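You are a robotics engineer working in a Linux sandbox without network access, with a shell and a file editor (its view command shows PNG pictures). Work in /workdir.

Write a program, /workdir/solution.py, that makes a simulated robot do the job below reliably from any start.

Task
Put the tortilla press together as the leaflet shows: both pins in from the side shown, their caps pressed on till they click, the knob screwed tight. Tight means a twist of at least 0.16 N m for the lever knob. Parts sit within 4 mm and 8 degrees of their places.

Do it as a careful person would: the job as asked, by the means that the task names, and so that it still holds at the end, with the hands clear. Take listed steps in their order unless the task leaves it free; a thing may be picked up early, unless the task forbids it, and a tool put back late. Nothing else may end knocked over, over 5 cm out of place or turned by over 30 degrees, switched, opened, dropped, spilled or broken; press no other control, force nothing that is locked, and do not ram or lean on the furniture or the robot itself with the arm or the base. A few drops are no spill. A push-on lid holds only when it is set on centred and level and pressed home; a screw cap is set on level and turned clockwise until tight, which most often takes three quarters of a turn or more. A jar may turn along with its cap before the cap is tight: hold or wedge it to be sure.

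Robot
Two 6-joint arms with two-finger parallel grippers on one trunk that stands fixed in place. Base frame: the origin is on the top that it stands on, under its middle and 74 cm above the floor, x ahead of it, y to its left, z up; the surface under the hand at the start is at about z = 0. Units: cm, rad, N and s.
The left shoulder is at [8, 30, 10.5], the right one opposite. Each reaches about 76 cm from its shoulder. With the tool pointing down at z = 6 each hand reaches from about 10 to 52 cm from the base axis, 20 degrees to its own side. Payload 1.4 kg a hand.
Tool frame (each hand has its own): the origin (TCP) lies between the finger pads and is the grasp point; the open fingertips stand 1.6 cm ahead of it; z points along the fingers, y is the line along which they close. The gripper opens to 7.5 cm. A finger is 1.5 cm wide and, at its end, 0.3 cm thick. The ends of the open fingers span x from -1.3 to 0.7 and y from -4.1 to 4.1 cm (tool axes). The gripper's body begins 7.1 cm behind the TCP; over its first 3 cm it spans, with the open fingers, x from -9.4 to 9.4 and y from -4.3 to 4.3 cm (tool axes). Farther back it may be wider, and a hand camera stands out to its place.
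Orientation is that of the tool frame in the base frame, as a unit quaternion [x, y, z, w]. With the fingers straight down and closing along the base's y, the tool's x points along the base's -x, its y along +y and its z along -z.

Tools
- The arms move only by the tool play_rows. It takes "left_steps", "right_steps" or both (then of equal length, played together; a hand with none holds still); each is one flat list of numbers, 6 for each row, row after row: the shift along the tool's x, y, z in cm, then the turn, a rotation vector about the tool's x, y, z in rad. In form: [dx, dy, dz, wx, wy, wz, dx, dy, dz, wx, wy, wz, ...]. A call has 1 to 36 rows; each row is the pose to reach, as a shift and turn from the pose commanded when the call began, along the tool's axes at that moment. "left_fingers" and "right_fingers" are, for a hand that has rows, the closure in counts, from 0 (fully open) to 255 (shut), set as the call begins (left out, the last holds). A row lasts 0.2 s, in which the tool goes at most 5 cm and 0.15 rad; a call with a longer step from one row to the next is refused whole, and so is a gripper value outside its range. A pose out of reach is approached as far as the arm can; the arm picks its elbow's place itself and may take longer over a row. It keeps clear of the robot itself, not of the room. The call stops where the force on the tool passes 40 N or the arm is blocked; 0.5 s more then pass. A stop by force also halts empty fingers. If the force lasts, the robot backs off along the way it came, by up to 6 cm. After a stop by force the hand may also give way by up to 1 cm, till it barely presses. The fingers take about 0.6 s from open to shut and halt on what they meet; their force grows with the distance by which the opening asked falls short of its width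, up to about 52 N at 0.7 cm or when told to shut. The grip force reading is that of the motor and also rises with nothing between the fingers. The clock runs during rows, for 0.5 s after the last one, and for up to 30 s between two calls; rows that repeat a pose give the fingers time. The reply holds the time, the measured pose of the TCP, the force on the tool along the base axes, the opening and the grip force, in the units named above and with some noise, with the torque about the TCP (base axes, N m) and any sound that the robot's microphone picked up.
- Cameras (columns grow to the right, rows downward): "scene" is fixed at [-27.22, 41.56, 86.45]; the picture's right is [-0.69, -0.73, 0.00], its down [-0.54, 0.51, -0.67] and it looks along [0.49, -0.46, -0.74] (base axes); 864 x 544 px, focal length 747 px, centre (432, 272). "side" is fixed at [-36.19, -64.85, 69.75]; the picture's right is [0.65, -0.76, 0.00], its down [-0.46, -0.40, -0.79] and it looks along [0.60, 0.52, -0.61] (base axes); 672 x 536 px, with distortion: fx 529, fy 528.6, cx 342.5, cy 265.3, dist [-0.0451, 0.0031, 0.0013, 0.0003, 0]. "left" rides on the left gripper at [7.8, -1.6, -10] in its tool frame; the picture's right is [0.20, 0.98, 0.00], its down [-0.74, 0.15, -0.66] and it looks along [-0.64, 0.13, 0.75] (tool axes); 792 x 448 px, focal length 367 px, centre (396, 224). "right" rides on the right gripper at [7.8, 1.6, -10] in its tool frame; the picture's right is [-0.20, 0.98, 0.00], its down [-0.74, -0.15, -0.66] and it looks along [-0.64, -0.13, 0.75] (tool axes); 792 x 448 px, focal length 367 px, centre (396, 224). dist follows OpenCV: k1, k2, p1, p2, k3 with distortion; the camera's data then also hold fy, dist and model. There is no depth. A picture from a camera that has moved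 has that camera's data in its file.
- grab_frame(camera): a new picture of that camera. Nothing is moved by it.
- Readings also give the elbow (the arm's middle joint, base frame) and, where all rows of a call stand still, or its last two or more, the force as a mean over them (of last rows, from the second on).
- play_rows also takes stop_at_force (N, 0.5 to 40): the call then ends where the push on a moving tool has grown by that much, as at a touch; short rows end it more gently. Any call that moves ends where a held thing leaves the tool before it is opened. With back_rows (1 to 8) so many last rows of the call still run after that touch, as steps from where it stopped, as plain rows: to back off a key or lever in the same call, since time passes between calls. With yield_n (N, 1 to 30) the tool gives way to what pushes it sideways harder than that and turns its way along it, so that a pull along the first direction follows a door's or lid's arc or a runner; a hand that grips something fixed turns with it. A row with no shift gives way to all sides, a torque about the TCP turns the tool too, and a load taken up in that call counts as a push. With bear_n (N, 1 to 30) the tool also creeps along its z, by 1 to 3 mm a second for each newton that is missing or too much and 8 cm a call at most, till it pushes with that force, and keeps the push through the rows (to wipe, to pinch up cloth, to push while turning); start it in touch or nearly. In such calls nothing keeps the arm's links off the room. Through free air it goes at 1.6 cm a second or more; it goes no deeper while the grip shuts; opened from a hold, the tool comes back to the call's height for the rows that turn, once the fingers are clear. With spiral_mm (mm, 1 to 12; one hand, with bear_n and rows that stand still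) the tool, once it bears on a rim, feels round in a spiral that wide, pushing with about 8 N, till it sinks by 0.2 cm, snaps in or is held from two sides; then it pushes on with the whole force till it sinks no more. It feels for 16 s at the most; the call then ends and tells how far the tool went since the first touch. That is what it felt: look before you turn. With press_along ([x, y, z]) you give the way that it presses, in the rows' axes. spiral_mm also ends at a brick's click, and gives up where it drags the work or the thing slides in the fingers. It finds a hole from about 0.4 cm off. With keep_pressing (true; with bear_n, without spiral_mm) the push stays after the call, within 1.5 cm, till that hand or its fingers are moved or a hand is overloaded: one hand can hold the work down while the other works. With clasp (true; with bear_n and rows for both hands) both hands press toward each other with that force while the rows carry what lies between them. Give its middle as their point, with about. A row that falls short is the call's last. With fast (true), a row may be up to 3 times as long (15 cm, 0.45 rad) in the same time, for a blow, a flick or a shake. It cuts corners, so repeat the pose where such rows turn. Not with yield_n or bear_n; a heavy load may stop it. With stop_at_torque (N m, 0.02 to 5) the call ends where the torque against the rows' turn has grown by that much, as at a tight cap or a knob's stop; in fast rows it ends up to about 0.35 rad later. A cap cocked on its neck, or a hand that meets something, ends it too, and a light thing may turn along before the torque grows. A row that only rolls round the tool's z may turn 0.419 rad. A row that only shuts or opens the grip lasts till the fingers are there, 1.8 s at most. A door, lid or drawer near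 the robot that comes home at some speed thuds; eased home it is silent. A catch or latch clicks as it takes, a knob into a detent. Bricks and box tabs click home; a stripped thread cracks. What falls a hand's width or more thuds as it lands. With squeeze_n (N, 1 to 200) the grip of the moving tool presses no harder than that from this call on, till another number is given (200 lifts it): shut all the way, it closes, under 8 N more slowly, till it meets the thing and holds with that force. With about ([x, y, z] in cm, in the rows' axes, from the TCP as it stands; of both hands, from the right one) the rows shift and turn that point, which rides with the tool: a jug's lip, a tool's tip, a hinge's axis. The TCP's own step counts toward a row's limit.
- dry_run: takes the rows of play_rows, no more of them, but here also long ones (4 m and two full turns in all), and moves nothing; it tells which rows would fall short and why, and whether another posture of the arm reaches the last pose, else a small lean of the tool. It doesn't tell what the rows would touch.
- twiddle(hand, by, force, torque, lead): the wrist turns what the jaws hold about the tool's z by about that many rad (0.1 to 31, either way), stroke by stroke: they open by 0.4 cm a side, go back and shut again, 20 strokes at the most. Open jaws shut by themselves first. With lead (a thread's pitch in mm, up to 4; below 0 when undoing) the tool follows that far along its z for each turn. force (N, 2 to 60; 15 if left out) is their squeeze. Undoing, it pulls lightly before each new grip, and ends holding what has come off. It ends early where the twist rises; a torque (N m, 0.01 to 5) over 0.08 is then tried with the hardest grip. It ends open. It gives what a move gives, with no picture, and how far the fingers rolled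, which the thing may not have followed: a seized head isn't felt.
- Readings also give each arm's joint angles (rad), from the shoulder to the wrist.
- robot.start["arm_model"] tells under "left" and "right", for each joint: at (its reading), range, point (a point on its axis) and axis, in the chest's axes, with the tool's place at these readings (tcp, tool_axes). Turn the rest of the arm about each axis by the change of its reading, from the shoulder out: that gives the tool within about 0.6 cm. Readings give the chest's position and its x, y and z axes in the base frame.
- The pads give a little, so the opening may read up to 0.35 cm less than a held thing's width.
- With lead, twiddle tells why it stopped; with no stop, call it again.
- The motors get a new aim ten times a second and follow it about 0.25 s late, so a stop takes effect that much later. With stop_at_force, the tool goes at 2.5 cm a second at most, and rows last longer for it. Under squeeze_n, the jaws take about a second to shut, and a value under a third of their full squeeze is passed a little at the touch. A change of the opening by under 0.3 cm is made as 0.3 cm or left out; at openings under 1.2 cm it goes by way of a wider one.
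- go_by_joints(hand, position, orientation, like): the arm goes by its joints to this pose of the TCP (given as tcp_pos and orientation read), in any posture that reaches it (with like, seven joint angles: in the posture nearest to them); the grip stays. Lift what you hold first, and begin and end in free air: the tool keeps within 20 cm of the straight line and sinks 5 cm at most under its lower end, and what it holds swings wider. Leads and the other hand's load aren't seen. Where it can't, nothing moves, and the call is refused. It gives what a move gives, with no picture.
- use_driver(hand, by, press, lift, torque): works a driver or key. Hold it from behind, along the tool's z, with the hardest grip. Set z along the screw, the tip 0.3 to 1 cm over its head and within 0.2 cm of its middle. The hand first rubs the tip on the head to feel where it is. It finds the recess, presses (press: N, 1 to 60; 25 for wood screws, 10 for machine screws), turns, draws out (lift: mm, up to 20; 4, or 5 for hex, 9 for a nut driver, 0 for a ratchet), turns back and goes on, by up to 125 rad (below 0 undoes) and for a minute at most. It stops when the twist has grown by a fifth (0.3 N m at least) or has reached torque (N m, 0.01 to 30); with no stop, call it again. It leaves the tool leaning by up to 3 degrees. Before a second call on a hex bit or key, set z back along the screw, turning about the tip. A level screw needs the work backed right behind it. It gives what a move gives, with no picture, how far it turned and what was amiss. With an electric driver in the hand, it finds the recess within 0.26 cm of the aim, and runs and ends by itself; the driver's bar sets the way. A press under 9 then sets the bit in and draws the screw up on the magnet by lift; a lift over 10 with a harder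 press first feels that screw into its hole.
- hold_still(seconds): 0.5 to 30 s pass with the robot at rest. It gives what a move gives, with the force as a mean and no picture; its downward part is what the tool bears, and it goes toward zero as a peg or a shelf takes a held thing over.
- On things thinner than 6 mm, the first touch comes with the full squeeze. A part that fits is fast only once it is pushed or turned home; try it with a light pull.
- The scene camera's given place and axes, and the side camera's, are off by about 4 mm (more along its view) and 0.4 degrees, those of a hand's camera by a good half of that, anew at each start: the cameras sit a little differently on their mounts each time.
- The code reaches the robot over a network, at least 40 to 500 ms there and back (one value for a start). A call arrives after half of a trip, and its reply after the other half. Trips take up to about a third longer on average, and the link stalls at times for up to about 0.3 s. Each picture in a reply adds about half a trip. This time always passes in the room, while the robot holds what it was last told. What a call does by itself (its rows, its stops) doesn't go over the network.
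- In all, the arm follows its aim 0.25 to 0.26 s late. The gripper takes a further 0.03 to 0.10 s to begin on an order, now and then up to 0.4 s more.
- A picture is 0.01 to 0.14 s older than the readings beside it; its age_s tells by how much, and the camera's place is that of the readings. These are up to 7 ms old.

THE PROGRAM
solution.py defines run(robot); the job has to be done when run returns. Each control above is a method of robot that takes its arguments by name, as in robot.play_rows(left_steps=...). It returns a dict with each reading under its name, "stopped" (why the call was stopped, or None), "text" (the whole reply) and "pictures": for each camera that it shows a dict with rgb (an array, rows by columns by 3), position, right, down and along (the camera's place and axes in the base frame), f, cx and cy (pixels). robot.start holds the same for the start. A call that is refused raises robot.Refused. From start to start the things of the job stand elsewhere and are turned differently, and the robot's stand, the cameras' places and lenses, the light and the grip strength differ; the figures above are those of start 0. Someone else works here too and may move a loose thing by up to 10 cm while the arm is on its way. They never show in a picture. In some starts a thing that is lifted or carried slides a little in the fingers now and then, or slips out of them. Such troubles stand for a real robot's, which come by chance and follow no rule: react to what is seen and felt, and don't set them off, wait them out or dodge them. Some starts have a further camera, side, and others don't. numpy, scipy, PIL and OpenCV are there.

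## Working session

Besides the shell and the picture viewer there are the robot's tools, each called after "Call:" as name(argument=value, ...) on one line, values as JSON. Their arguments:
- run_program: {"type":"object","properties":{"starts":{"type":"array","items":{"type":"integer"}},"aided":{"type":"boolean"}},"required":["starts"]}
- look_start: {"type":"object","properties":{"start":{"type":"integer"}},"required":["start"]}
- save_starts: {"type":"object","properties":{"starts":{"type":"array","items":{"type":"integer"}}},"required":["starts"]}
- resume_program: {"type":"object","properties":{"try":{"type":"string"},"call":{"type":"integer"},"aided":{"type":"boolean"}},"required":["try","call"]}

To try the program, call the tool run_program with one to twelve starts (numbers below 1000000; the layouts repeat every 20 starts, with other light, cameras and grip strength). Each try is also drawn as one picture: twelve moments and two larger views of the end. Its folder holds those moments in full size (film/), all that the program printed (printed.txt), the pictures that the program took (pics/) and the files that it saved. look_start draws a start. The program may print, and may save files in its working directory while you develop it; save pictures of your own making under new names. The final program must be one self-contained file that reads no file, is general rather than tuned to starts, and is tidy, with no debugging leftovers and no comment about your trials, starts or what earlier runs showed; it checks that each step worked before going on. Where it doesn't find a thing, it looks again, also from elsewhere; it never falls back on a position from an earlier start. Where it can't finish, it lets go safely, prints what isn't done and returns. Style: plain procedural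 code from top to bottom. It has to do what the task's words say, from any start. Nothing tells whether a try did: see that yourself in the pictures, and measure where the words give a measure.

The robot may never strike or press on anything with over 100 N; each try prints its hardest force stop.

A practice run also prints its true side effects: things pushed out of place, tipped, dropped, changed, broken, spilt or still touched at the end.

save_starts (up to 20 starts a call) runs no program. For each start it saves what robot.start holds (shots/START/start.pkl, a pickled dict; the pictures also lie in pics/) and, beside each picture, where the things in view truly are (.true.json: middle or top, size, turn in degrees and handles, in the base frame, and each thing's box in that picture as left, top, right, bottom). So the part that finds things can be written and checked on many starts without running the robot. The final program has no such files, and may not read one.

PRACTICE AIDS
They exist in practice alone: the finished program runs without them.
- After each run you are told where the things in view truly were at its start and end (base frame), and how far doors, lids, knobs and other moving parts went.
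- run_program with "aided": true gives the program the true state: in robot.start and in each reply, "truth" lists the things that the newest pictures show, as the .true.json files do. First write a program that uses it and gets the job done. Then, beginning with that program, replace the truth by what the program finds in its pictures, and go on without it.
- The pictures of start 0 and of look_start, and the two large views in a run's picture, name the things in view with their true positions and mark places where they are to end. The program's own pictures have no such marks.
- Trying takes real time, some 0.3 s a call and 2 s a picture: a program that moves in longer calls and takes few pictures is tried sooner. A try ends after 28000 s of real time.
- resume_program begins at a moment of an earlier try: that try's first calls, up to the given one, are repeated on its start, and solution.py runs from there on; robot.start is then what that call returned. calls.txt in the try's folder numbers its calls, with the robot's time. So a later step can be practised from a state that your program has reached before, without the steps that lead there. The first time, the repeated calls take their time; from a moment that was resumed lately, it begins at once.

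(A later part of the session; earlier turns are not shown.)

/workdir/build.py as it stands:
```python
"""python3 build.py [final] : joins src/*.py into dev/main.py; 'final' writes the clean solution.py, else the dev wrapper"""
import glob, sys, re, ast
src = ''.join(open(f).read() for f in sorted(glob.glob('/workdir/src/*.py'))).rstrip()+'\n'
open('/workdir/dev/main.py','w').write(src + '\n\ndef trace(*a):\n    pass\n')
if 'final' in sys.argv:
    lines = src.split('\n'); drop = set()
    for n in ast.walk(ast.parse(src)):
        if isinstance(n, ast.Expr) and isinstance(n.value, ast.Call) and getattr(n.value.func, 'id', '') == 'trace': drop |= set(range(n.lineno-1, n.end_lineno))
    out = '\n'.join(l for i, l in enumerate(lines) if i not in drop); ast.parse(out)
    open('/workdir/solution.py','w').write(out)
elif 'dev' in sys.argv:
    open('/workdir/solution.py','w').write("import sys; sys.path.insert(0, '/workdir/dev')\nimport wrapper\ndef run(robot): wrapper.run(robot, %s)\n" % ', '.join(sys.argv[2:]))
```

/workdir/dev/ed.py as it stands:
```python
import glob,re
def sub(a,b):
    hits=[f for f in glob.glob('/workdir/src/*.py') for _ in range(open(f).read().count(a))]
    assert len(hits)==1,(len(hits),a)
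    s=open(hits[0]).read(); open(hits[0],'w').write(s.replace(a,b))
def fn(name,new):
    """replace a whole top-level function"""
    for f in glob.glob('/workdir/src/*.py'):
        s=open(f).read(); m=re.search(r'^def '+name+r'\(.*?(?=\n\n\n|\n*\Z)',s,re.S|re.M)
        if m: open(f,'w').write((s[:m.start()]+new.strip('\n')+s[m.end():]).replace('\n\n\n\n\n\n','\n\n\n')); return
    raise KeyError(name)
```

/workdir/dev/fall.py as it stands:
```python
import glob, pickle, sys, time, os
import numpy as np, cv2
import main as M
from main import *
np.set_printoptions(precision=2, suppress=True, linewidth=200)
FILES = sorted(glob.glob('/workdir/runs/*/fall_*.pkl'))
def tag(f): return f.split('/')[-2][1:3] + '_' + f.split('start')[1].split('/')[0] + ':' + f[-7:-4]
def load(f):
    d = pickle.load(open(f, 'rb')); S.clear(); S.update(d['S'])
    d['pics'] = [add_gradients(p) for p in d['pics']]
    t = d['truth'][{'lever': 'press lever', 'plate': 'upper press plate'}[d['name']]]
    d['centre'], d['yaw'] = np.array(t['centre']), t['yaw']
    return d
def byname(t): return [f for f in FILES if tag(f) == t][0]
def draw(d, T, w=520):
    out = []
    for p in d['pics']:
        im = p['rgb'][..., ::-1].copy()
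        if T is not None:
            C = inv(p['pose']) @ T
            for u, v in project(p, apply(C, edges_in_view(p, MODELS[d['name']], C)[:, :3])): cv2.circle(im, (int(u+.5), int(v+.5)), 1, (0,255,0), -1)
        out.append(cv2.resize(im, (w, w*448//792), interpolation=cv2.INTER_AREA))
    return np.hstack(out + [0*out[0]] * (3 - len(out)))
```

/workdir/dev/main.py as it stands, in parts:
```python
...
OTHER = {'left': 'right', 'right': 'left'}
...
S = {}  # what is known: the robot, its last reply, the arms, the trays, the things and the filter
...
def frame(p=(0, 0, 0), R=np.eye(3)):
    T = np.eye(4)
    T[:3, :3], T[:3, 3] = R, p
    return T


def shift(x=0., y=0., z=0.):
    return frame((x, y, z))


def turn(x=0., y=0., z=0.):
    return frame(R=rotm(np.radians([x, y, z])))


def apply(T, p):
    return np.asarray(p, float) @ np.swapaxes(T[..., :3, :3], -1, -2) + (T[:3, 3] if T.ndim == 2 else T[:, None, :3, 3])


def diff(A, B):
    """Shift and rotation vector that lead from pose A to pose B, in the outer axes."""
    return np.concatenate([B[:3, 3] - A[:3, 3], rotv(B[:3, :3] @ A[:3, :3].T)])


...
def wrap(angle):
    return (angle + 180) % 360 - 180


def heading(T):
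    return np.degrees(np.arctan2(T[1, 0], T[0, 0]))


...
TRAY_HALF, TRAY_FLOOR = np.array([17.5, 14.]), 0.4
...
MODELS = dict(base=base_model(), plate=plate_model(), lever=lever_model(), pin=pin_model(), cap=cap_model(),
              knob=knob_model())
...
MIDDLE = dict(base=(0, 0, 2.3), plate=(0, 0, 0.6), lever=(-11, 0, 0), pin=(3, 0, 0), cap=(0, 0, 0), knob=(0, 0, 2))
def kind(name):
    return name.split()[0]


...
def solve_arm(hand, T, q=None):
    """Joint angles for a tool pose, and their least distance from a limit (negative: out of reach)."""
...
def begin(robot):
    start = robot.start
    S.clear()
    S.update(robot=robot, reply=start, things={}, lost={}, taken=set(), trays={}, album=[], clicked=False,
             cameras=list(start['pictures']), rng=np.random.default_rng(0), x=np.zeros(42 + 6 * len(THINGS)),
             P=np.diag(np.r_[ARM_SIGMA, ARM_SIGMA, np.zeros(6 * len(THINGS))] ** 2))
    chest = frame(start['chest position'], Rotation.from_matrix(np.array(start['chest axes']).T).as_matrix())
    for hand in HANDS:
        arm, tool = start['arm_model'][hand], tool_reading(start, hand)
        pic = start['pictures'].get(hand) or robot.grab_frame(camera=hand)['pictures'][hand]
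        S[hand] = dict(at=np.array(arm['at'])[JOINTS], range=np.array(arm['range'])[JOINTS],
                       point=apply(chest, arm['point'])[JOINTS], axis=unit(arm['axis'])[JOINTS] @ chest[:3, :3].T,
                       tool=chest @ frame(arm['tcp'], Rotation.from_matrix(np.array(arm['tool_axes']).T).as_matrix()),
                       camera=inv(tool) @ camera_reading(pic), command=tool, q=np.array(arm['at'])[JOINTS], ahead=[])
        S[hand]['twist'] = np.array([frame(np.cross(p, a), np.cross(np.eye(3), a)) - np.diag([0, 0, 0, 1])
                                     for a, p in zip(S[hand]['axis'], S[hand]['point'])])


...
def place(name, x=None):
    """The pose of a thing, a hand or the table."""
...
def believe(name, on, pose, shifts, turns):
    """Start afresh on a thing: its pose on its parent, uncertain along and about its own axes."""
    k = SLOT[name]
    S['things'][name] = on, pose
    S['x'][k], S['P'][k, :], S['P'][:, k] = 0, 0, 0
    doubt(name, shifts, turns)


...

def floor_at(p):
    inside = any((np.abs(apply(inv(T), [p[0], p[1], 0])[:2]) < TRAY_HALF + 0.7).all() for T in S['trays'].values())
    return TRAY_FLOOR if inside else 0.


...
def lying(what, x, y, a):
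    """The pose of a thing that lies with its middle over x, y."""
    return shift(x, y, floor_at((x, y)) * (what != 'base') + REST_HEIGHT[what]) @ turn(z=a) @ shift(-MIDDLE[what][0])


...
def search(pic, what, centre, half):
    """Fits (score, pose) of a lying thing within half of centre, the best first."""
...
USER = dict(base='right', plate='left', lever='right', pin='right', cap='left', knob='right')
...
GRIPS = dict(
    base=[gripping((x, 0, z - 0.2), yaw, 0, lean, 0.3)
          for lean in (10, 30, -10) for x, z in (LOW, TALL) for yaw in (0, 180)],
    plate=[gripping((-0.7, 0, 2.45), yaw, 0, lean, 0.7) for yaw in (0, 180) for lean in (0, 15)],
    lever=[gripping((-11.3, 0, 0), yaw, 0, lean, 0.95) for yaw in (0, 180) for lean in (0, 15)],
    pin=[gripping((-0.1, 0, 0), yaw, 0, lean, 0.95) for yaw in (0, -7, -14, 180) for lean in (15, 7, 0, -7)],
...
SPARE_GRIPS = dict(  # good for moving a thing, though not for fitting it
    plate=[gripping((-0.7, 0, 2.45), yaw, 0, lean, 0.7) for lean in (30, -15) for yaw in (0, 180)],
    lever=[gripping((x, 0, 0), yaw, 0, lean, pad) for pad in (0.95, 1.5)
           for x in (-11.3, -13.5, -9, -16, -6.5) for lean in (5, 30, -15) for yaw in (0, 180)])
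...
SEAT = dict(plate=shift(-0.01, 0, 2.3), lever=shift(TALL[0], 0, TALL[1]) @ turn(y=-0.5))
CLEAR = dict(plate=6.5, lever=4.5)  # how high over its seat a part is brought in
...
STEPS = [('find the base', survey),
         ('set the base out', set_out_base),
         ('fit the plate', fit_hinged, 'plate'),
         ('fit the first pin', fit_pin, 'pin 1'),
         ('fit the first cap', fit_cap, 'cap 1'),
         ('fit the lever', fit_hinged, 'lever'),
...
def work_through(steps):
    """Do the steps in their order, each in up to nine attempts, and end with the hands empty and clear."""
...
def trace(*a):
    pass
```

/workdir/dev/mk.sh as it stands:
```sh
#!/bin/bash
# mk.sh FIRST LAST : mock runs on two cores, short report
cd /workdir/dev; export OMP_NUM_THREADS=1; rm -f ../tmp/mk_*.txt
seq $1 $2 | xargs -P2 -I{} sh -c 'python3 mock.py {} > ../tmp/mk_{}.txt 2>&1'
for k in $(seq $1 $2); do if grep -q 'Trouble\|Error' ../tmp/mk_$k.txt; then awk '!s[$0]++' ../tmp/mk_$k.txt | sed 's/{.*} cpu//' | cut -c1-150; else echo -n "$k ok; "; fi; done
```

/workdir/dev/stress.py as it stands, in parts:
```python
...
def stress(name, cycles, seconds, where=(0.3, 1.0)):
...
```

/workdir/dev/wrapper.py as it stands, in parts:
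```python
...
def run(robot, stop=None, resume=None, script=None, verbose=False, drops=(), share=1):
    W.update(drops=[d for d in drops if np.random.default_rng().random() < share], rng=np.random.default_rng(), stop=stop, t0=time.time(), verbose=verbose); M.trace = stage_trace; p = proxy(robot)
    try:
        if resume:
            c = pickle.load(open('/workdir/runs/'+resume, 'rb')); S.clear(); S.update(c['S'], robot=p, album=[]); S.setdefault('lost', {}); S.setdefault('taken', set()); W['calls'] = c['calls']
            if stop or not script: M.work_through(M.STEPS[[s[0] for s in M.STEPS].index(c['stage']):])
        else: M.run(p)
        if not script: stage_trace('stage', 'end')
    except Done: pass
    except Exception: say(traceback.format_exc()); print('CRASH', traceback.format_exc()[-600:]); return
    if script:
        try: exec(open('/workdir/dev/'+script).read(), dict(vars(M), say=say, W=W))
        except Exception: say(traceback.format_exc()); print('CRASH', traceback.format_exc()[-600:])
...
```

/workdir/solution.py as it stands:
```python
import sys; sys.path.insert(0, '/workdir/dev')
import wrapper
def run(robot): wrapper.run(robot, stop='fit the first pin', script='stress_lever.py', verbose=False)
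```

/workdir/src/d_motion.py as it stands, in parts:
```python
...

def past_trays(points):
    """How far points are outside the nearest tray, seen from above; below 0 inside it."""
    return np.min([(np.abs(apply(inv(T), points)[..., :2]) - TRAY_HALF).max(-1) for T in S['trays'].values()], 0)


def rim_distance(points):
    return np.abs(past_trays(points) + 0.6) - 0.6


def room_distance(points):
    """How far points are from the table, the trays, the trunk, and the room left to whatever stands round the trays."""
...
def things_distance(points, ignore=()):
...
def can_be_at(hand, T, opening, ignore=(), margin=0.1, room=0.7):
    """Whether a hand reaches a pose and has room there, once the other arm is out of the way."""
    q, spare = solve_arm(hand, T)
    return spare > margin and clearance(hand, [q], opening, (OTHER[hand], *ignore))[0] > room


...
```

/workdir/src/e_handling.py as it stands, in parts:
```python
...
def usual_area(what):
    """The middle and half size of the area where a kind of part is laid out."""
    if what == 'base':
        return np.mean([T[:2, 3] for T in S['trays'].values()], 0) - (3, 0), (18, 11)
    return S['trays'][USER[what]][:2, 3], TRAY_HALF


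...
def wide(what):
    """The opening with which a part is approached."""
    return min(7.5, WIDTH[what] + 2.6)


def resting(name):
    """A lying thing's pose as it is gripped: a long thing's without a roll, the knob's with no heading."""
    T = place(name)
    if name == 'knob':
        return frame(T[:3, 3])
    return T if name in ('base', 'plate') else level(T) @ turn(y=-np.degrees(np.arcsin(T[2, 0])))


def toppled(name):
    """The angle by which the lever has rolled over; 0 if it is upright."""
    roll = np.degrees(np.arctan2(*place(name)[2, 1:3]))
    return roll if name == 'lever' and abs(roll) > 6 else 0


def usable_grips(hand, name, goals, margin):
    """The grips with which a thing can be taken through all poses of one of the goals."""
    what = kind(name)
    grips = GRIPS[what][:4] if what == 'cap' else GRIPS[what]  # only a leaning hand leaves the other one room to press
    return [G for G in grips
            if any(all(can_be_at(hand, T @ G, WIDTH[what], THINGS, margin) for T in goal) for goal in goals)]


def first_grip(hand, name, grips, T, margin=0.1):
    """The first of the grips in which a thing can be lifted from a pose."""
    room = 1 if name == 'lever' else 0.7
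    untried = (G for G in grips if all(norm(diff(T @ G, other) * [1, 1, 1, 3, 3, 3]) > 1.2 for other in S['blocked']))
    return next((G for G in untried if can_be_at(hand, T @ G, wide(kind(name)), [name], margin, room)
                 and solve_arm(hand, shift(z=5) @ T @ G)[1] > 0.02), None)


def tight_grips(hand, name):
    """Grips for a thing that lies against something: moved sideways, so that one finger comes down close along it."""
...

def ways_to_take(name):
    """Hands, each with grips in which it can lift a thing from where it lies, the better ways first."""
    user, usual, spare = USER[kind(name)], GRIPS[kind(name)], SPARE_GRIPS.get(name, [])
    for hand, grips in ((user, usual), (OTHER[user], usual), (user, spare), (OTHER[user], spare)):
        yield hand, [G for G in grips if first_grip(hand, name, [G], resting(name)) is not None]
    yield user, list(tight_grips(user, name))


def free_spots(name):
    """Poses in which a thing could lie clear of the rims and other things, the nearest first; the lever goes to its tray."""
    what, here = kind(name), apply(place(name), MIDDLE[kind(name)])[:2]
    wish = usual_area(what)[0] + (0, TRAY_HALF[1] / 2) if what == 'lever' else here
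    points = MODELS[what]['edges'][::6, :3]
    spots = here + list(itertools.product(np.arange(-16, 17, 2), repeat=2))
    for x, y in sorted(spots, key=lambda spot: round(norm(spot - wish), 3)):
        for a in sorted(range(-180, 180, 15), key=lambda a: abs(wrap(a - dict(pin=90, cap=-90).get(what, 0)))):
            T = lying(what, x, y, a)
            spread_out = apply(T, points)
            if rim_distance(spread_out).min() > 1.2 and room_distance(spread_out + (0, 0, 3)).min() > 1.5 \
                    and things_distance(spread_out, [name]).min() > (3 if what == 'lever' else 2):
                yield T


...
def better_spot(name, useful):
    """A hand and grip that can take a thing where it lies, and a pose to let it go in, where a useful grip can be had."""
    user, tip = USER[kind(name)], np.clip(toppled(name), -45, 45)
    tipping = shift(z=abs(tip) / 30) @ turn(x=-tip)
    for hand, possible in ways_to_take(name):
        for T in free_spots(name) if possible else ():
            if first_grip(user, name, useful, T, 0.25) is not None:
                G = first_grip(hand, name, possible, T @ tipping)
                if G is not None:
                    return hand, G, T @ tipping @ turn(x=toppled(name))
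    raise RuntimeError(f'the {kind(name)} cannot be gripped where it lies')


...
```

```bash
cd /workdir/dev; cat > /tmp/e4.py <<'E'
from ed import *
sub("lost={}, taken=set(), trays={}", "lost={}, taken=set(), blocked=[], trays={}")
sub('''def past_trays(points):
    """How far points are outside the nearest tray, seen from above; below 0 inside it."""
    return np.min([(np.abs(apply(inv(T), points)[..., :2]) - TRAY_HALF).max(-1) for T in S['trays'].values()], 0)


''', '')
fn('floor_at', '''def past_trays(points):
    """How far points are outside the nearest tray, seen from above; below 0 inside it."""
    return np.min([(np.abs(apply(inv(T), points)[..., :2]) - TRAY_HALF).max(-1) for T in S['trays'].values()], 0)


def floor_at(p):
    return TRAY_FLOOR if past_trays((p[0], p[1], 0)) < 0.7 else 0.
''')
E
python3 - <<'E'
import sys; sys.path.insert(0,'.'); exec(open('/tmp/e4.py').read())
E
sed -i "s/S.setdefault('lost', {});/S.setdefault('lost', {}); S.setdefault('blocked', []);/" wrapper.py; sed -i "s/S.update(d\['S'\])/S.update(d['S']); S.setdefault('blocked', [])/" fall.py
python3 ../build.py; export OMP_NUM_THREADS=1; cat > g7.py <<'E'
from fall import *
import re
# replay the grip choice for every accepted fall of a run, from the logged pose
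for f in FILES:
    t = tag(f)
    if not t.startswith(sys.argv[1]): continue
    log = open(os.path.dirname(f) + '/log.txt').read()
    m = re.search(r'KEEP fall_%s.pkl\n.* fell (\S+) \[(.*?)\] \[(.*?)\] (\S+)' % t[-3:], log)
    if not m or float(m[1]) < 0.53: continue
    d = load(f); name, hand = d['name'], 'right'
    if name != 'lever': continue
    p, r = np.array(m[2].split(), float), np.array(m[3].split(), float)
    T = frame(p) @ turn(z=float(m[4])) @ turn(y=-np.degrees(np.arcsin(r[0]))) @ turn(x=np.degrees(np.arctan2(r[1], r[2])))
    believe(name, 'table', T, 0.2, 1.5)
    for k, c in enumerate([v for k, v in d['truth'].items() if k.startswith('hinge pin')][:1]):
        believe('pin 2', 'table', S['trays']['right'] @ lying('pin', 10.5, -4.5, 78), 0.2, 1)
    useful = usable_grips(hand, name, [[place('base') @ shift(z=z) @ SEAT[name] for z in (0, CLEAR[name])]], 0.1)
    t0 = time.process_time(); G = first_grip(hand, name, useful, resting(name))
    if G is None or toppled(name):
        try:
            h, G, spot = better_spot(name, useful)
            res = '%s G%s -> %s h%d' % (h[0], G[:3, 3].round(1), apply(spot, MIDDLE[name])[:2].round(), heading(spot))
        except RuntimeError as e: res = 'FAIL'
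        print(t[3:], apply(T, MIDDLE[name]).round(), 'h%d r%d' % (heading(T), toppled(name)), res, '%.0fs' % (time.process_time() - t0))
E
python3 g7.py 25 | sed -E 's/ +/ /g; s/\. / /g; s/\[ /[/g'; python3 g1.py | grep -c FAIL
```

```text
1:052 [31 -2 4.] h3 r12 r G[-11.3 0 1 ] -> [35 -14.] h0 0s
1:079 [27 7 5.] h-12 r-136 r G[-16.5 0.7 0.8] -> [11 5.] h75 3s
1:084 [11 5 2.] h73 r-91 r G[-11.5 0 0.9] -> [11 13.] h90 2s
1:106 [15 -7 3.] h22 r132 l G[-11.5 0 0.9] -> [31 -17.] h-29 2s
1:111 [32 -17 2.] h-29 r92 r G[-11.3 0 1 ] -> [40 -21.] h59 0s
1:116 [41 -21 2.] h60 r63 r G[-11.3 0 1 ] -> [41 -21.] h59 0s
1:121 [41 -20 2.] h59 r-30 r G[-11.3 0 1 ] -> [35 -14.] h0 0s
1:143 [32 -5 2.] h-2 r-46 r G[-11.3 1 1 ] -> [34 -13.] h0 0s
10:041 [27 3 7.] h1 r-31 r G[-11.3 0 1 ] -> [17 13.] h45 2s
10:053 [27 4 7.] h0 r20 r G[-11.3 0 1 ] -> [11 8.] h90 2s
10:065 [20 5 5.] h33 r0 r G[-6.6 0 0.9] -> [4 -11.] h29 2s
10:071 [26 0 4.] h8 r0 r G[-16.5 0 0.8] -> [36 -14.] h-14 0s
14:052 [29 -9 1.] h0 r0 r G[-6.6 0 0.9] -> [35 -25.] h0 0s
14:061 [33 -9 1.] h4 r0 r G[-9.1 0 0.9] -> [35 -25.] h0 0s
14:082 [25 -11 2.] h-4 r-91 r G[-11.5 0 0.9] -> [35 -25.] h0 0s
14:110 [28 -7 4.] h23 r102 l G[-11.3 0 1 ] -> [14 -17.] h29 4s
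14:115 [34 -24 2.] h0 r91 r G[-11.5 0 0.9] -> [36 -24.] h0 0s
14:127 [33 -9 1.] h8 r0 r G[-9.1 0 0.9] -> [35 -25.] h0 0s
16:043 [33 -10 2.] h0 r74 FAIL 2s
16:049 [33 -9 2.] h1 r76 FAIL 2s
16:103 [28 -0 7.] h0 r25 r G[-11.3 0 1 ] -> [12 6.] h90 2s
19:038 [31 -12 2.] h12 r132 r G[-7 -0.7 0.8] -> [35 -22.] h0 0s
19:043 [35 -29 2.] h-26 r71 r G[-11.5 0 0.9] -> [35 -23.] h0 0s
19:048 [40 -29 2.] h61 r75 r G[-11.5 0 0.9] -> [36 -23.] h0 0s
19:054 [40 -28 2.] h59 r90 r G[-11.5 0 0.9] -> [36 -22.] h0 0s
2:051 [27 -1 7.] h0 r-10 r G[-11.3 0 1 ] -> [35 -13.] h0 0s
2:079 [30 -6 4.] h10 r-88 r G[-11.3 0 1 ] -> [34 -12.] h14 0s
2:084 [36 -13 2.] h0 r133 r G[-11.3 0 1 ] -> [36 -25.] h0 0s
2:089 [36 -29 2.] h-1 r91 r G[-11.5 0 0.9] -> [36 -25.] h0 0s
2:101 [32 -10 2.] h11 r-87 r G[-9.1 0 0.9] -> [36 -24.] h0 0s
2:113 [30 -6 4.] h7 r93 r G[-11.5 0 0.9] -> [14 -18.] h29 1s
2:118 [18 -17 1.] h13 r88 r G[-13.6 0 0.9] -> [34 -25.] h0 0s
2:124 [18 -17 1.] h14 r92 r G[-13.6 0 0.9] -> [34 -25.] h0 0s
5:040 [30 -14 2.] h-4 r-92 r G[-11.3 0 1 ] -> [36 -28.] h0 0s
5:066 [27 -1 8.] h1 r-21 r G[-11.3 0 1 ] -> [37 -15.] h0 0s
5:078 [32 -10 1.] h4 r0 r G[-7 -0.7 0.8] -> [36 -26.] h0 0s
5:084 [32 -10 1.] h4 r0 r G[-7.2 -0.7 1.3] -> [36 -26.] h0 0s
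5:093 [32 -10 1.] h12 r0 r G[-11.3 -1 1 ] -> [36 -26.] h0 1s
5:099 [32 -11 1.] h13 r0 r G[-7 -0.7 0.8] -> [36 -27.] h0 0s
5:105 [32 -10 1.] h12 r0 l G[-6.9 -0.7 1.4] -> [26 -14.] h0 1s
5:111 [32 -10 1.] h13 r0 l G[-6.9 -0.7 1.4] -> [26 -14.] h0 1s
7:046 [28 -1 7.] h0 r-29 r G[-11.5 0 0.9] -> [12 -11.] h90 1s
7:065 [12 -1 2.] h68 r-180 r G[-11.3 0 1 ] -> [12 7.] h75 2s
7:070 [13 -11 2.] h89 r-131 r G[-11.3 0 1 ] -> [7 -11.] h14 2s
7:075 [7 -11 2.] h15 r-92 r G[-11.3 0 1 ] -> [9 -11.] h75 1s
7:099 [25 -10 4.] h26 r104 r G[-11.8 -0.7 0.8] -> [37 -20.] h0 0s
7:120 [34 -12 1.] h9 r0 r G[-6.6 0 0.9] -> [36 -20.] h0 0s
2
```

```bash
cd /workdir/dev; cat > /tmp/e5.py <<'E'
from ed import *
fn('first_grip', '''def first_grip(hand, name, grips, T, margin=0.1, room=None):
    """The first of the grips in which a thing can be lifted from a pose, leaving out those that were blocked before."""
    room = room or (1 if name == 'lever' else 0.7)
    untried = (G for G in grips if all(norm(diff(T @ G, other) * [1, 1, 1, 3, 3, 3]) > 1.2 for other in S['blocked']))
    return next((G for G in untried if can_be_at(hand, T @ G, wide(kind(name)), [name], margin, room)
                 and solve_arm(hand, shift(z=5) @ T @ G)[1] > 0.02), None)
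''')
fn('ways_to_take', '''def ways_to_take(name):
    """Hands, each with grips in which it can lift a thing from where it lies, the better ways first."""
    user, usual, spare = USER[kind(name)], GRIPS[kind(name)], SPARE_GRIPS.get(name, [])
    for hand, grips, room in ((user, usual, None), (user, spare, None), (OTHER[user], usual, None),
                              (OTHER[user], spare, None), (user, spare, 0.6)):
        yield hand, [G for G in grips if first_grip(hand, name, [G], resting(name), room=room) is not None]
    yield user, list(tight_grips(user, name))
''')
fn('free_spots', '''def free_spots(name):
    """Poses in which a thing could lie clear of the rims and other things, the nearest first; the lever goes to its tray."""
    what, centres = kind(name), [apply(place(name), MIDDLE[kind(name)])[:2]]
    if what == 'lever':
        centres.insert(0, usual_area(what)[0] + (0, TRAY_HALF[1] / 2))
    points, steps = MODELS[what]['edges'][::6, :3], sorted(itertools.product(np.arange(-16, 17, 2), repeat=2), key=norm)
    for centre, step in itertools.product(centres, steps):
        for a in sorted(range(-180, 180, 15), key=lambda a: abs(wrap(a - dict(pin=90, cap=-90).get(what, 0)))):
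            T = lying(what, *centre + step, a)
            spread_out = apply(T, points)
            if rim_distance(spread_out).min() > 1.2 and room_distance(spread_out + (0, 0, 3)).min() > 1.5 \\
                    and things_distance(spread_out, [name]).min() > (3 if what == 'lever' else 2):
                yield T
''')
sub("G = first_grip(hand, name, possible, T @ tipping)", "G = first_grip(hand, name, possible, T @ tipping, room=0.4 if tip else 0.7)")
E
python3 - <<'E'
import sys; sys.path.insert(0,'.'); exec(open('/tmp/e5.py').read())
E
python3 ../build.py; export OMP_NUM_THREADS=1; python3 g7.py 25 | sed -E 's/ +/ /g; s/\. / /g; s/\[ /[/g' | grep -vE "> \[3[3-7] -(1[1-9]|2[0-9])\.\] h(0|14|-14) [01]s";  python3 g1.py | grep -E "FAIL|left"; grep -h "obs.*pin 2" runs/020_*/log.txt | head -2 | cut -c1-120
```

```text
1:106 [15 -7 3.] h22 r132 r G[-11.8 0 0.8] -> [35 -14.] h0 4s
1:111 [32 -17 2.] h-29 r92 r G[-11.3 0 1 ] -> [40 -21.] h59 1s
1:116 [41 -21 2.] h60 r63 r G[-11.3 0 1 ] -> [41 -21.] h59 1s
5:105 [32 -10 1.] h12 r0 l G[-6.9 -0.7 1.4] -> [26 -16.] h0 1s
5:111 [32 -10 1.] h13 r0 l G[-6.9 -0.7 1.4] -> [26 -16.] h0 1sgrep: runs/020_*/log.txt: No such file or directory
```

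```bash
cd /workdir; time dev/mk.sh 0 19; cat dev/stress.py > dev/stress_lever2.py; cat >> dev/stress_lever2.py <<'E'

stress('lever', 4, 800, (0.35, 1.15))
W['stop'] = None
work_through(STEPS[5:])
trace('stage', 'end')
E
python3 build.py dev "stop='fit the lever'" "script='stress_lever2.py'" "verbose=False"
```

```text
0 ok; 1 ok; 2 ok; 3 ok; 4 ok; 5 ok; 6 ok; 7 ok; 8 ok; 9 ok; 10 ok; 11 ok; 12 ok; 13 ok; 14 ok; 15 ok; 16 ok; 17 ok; 18 ok; 19 ok; real	6m59.179s
user	12m39.833s
sys	0m59.703s
```

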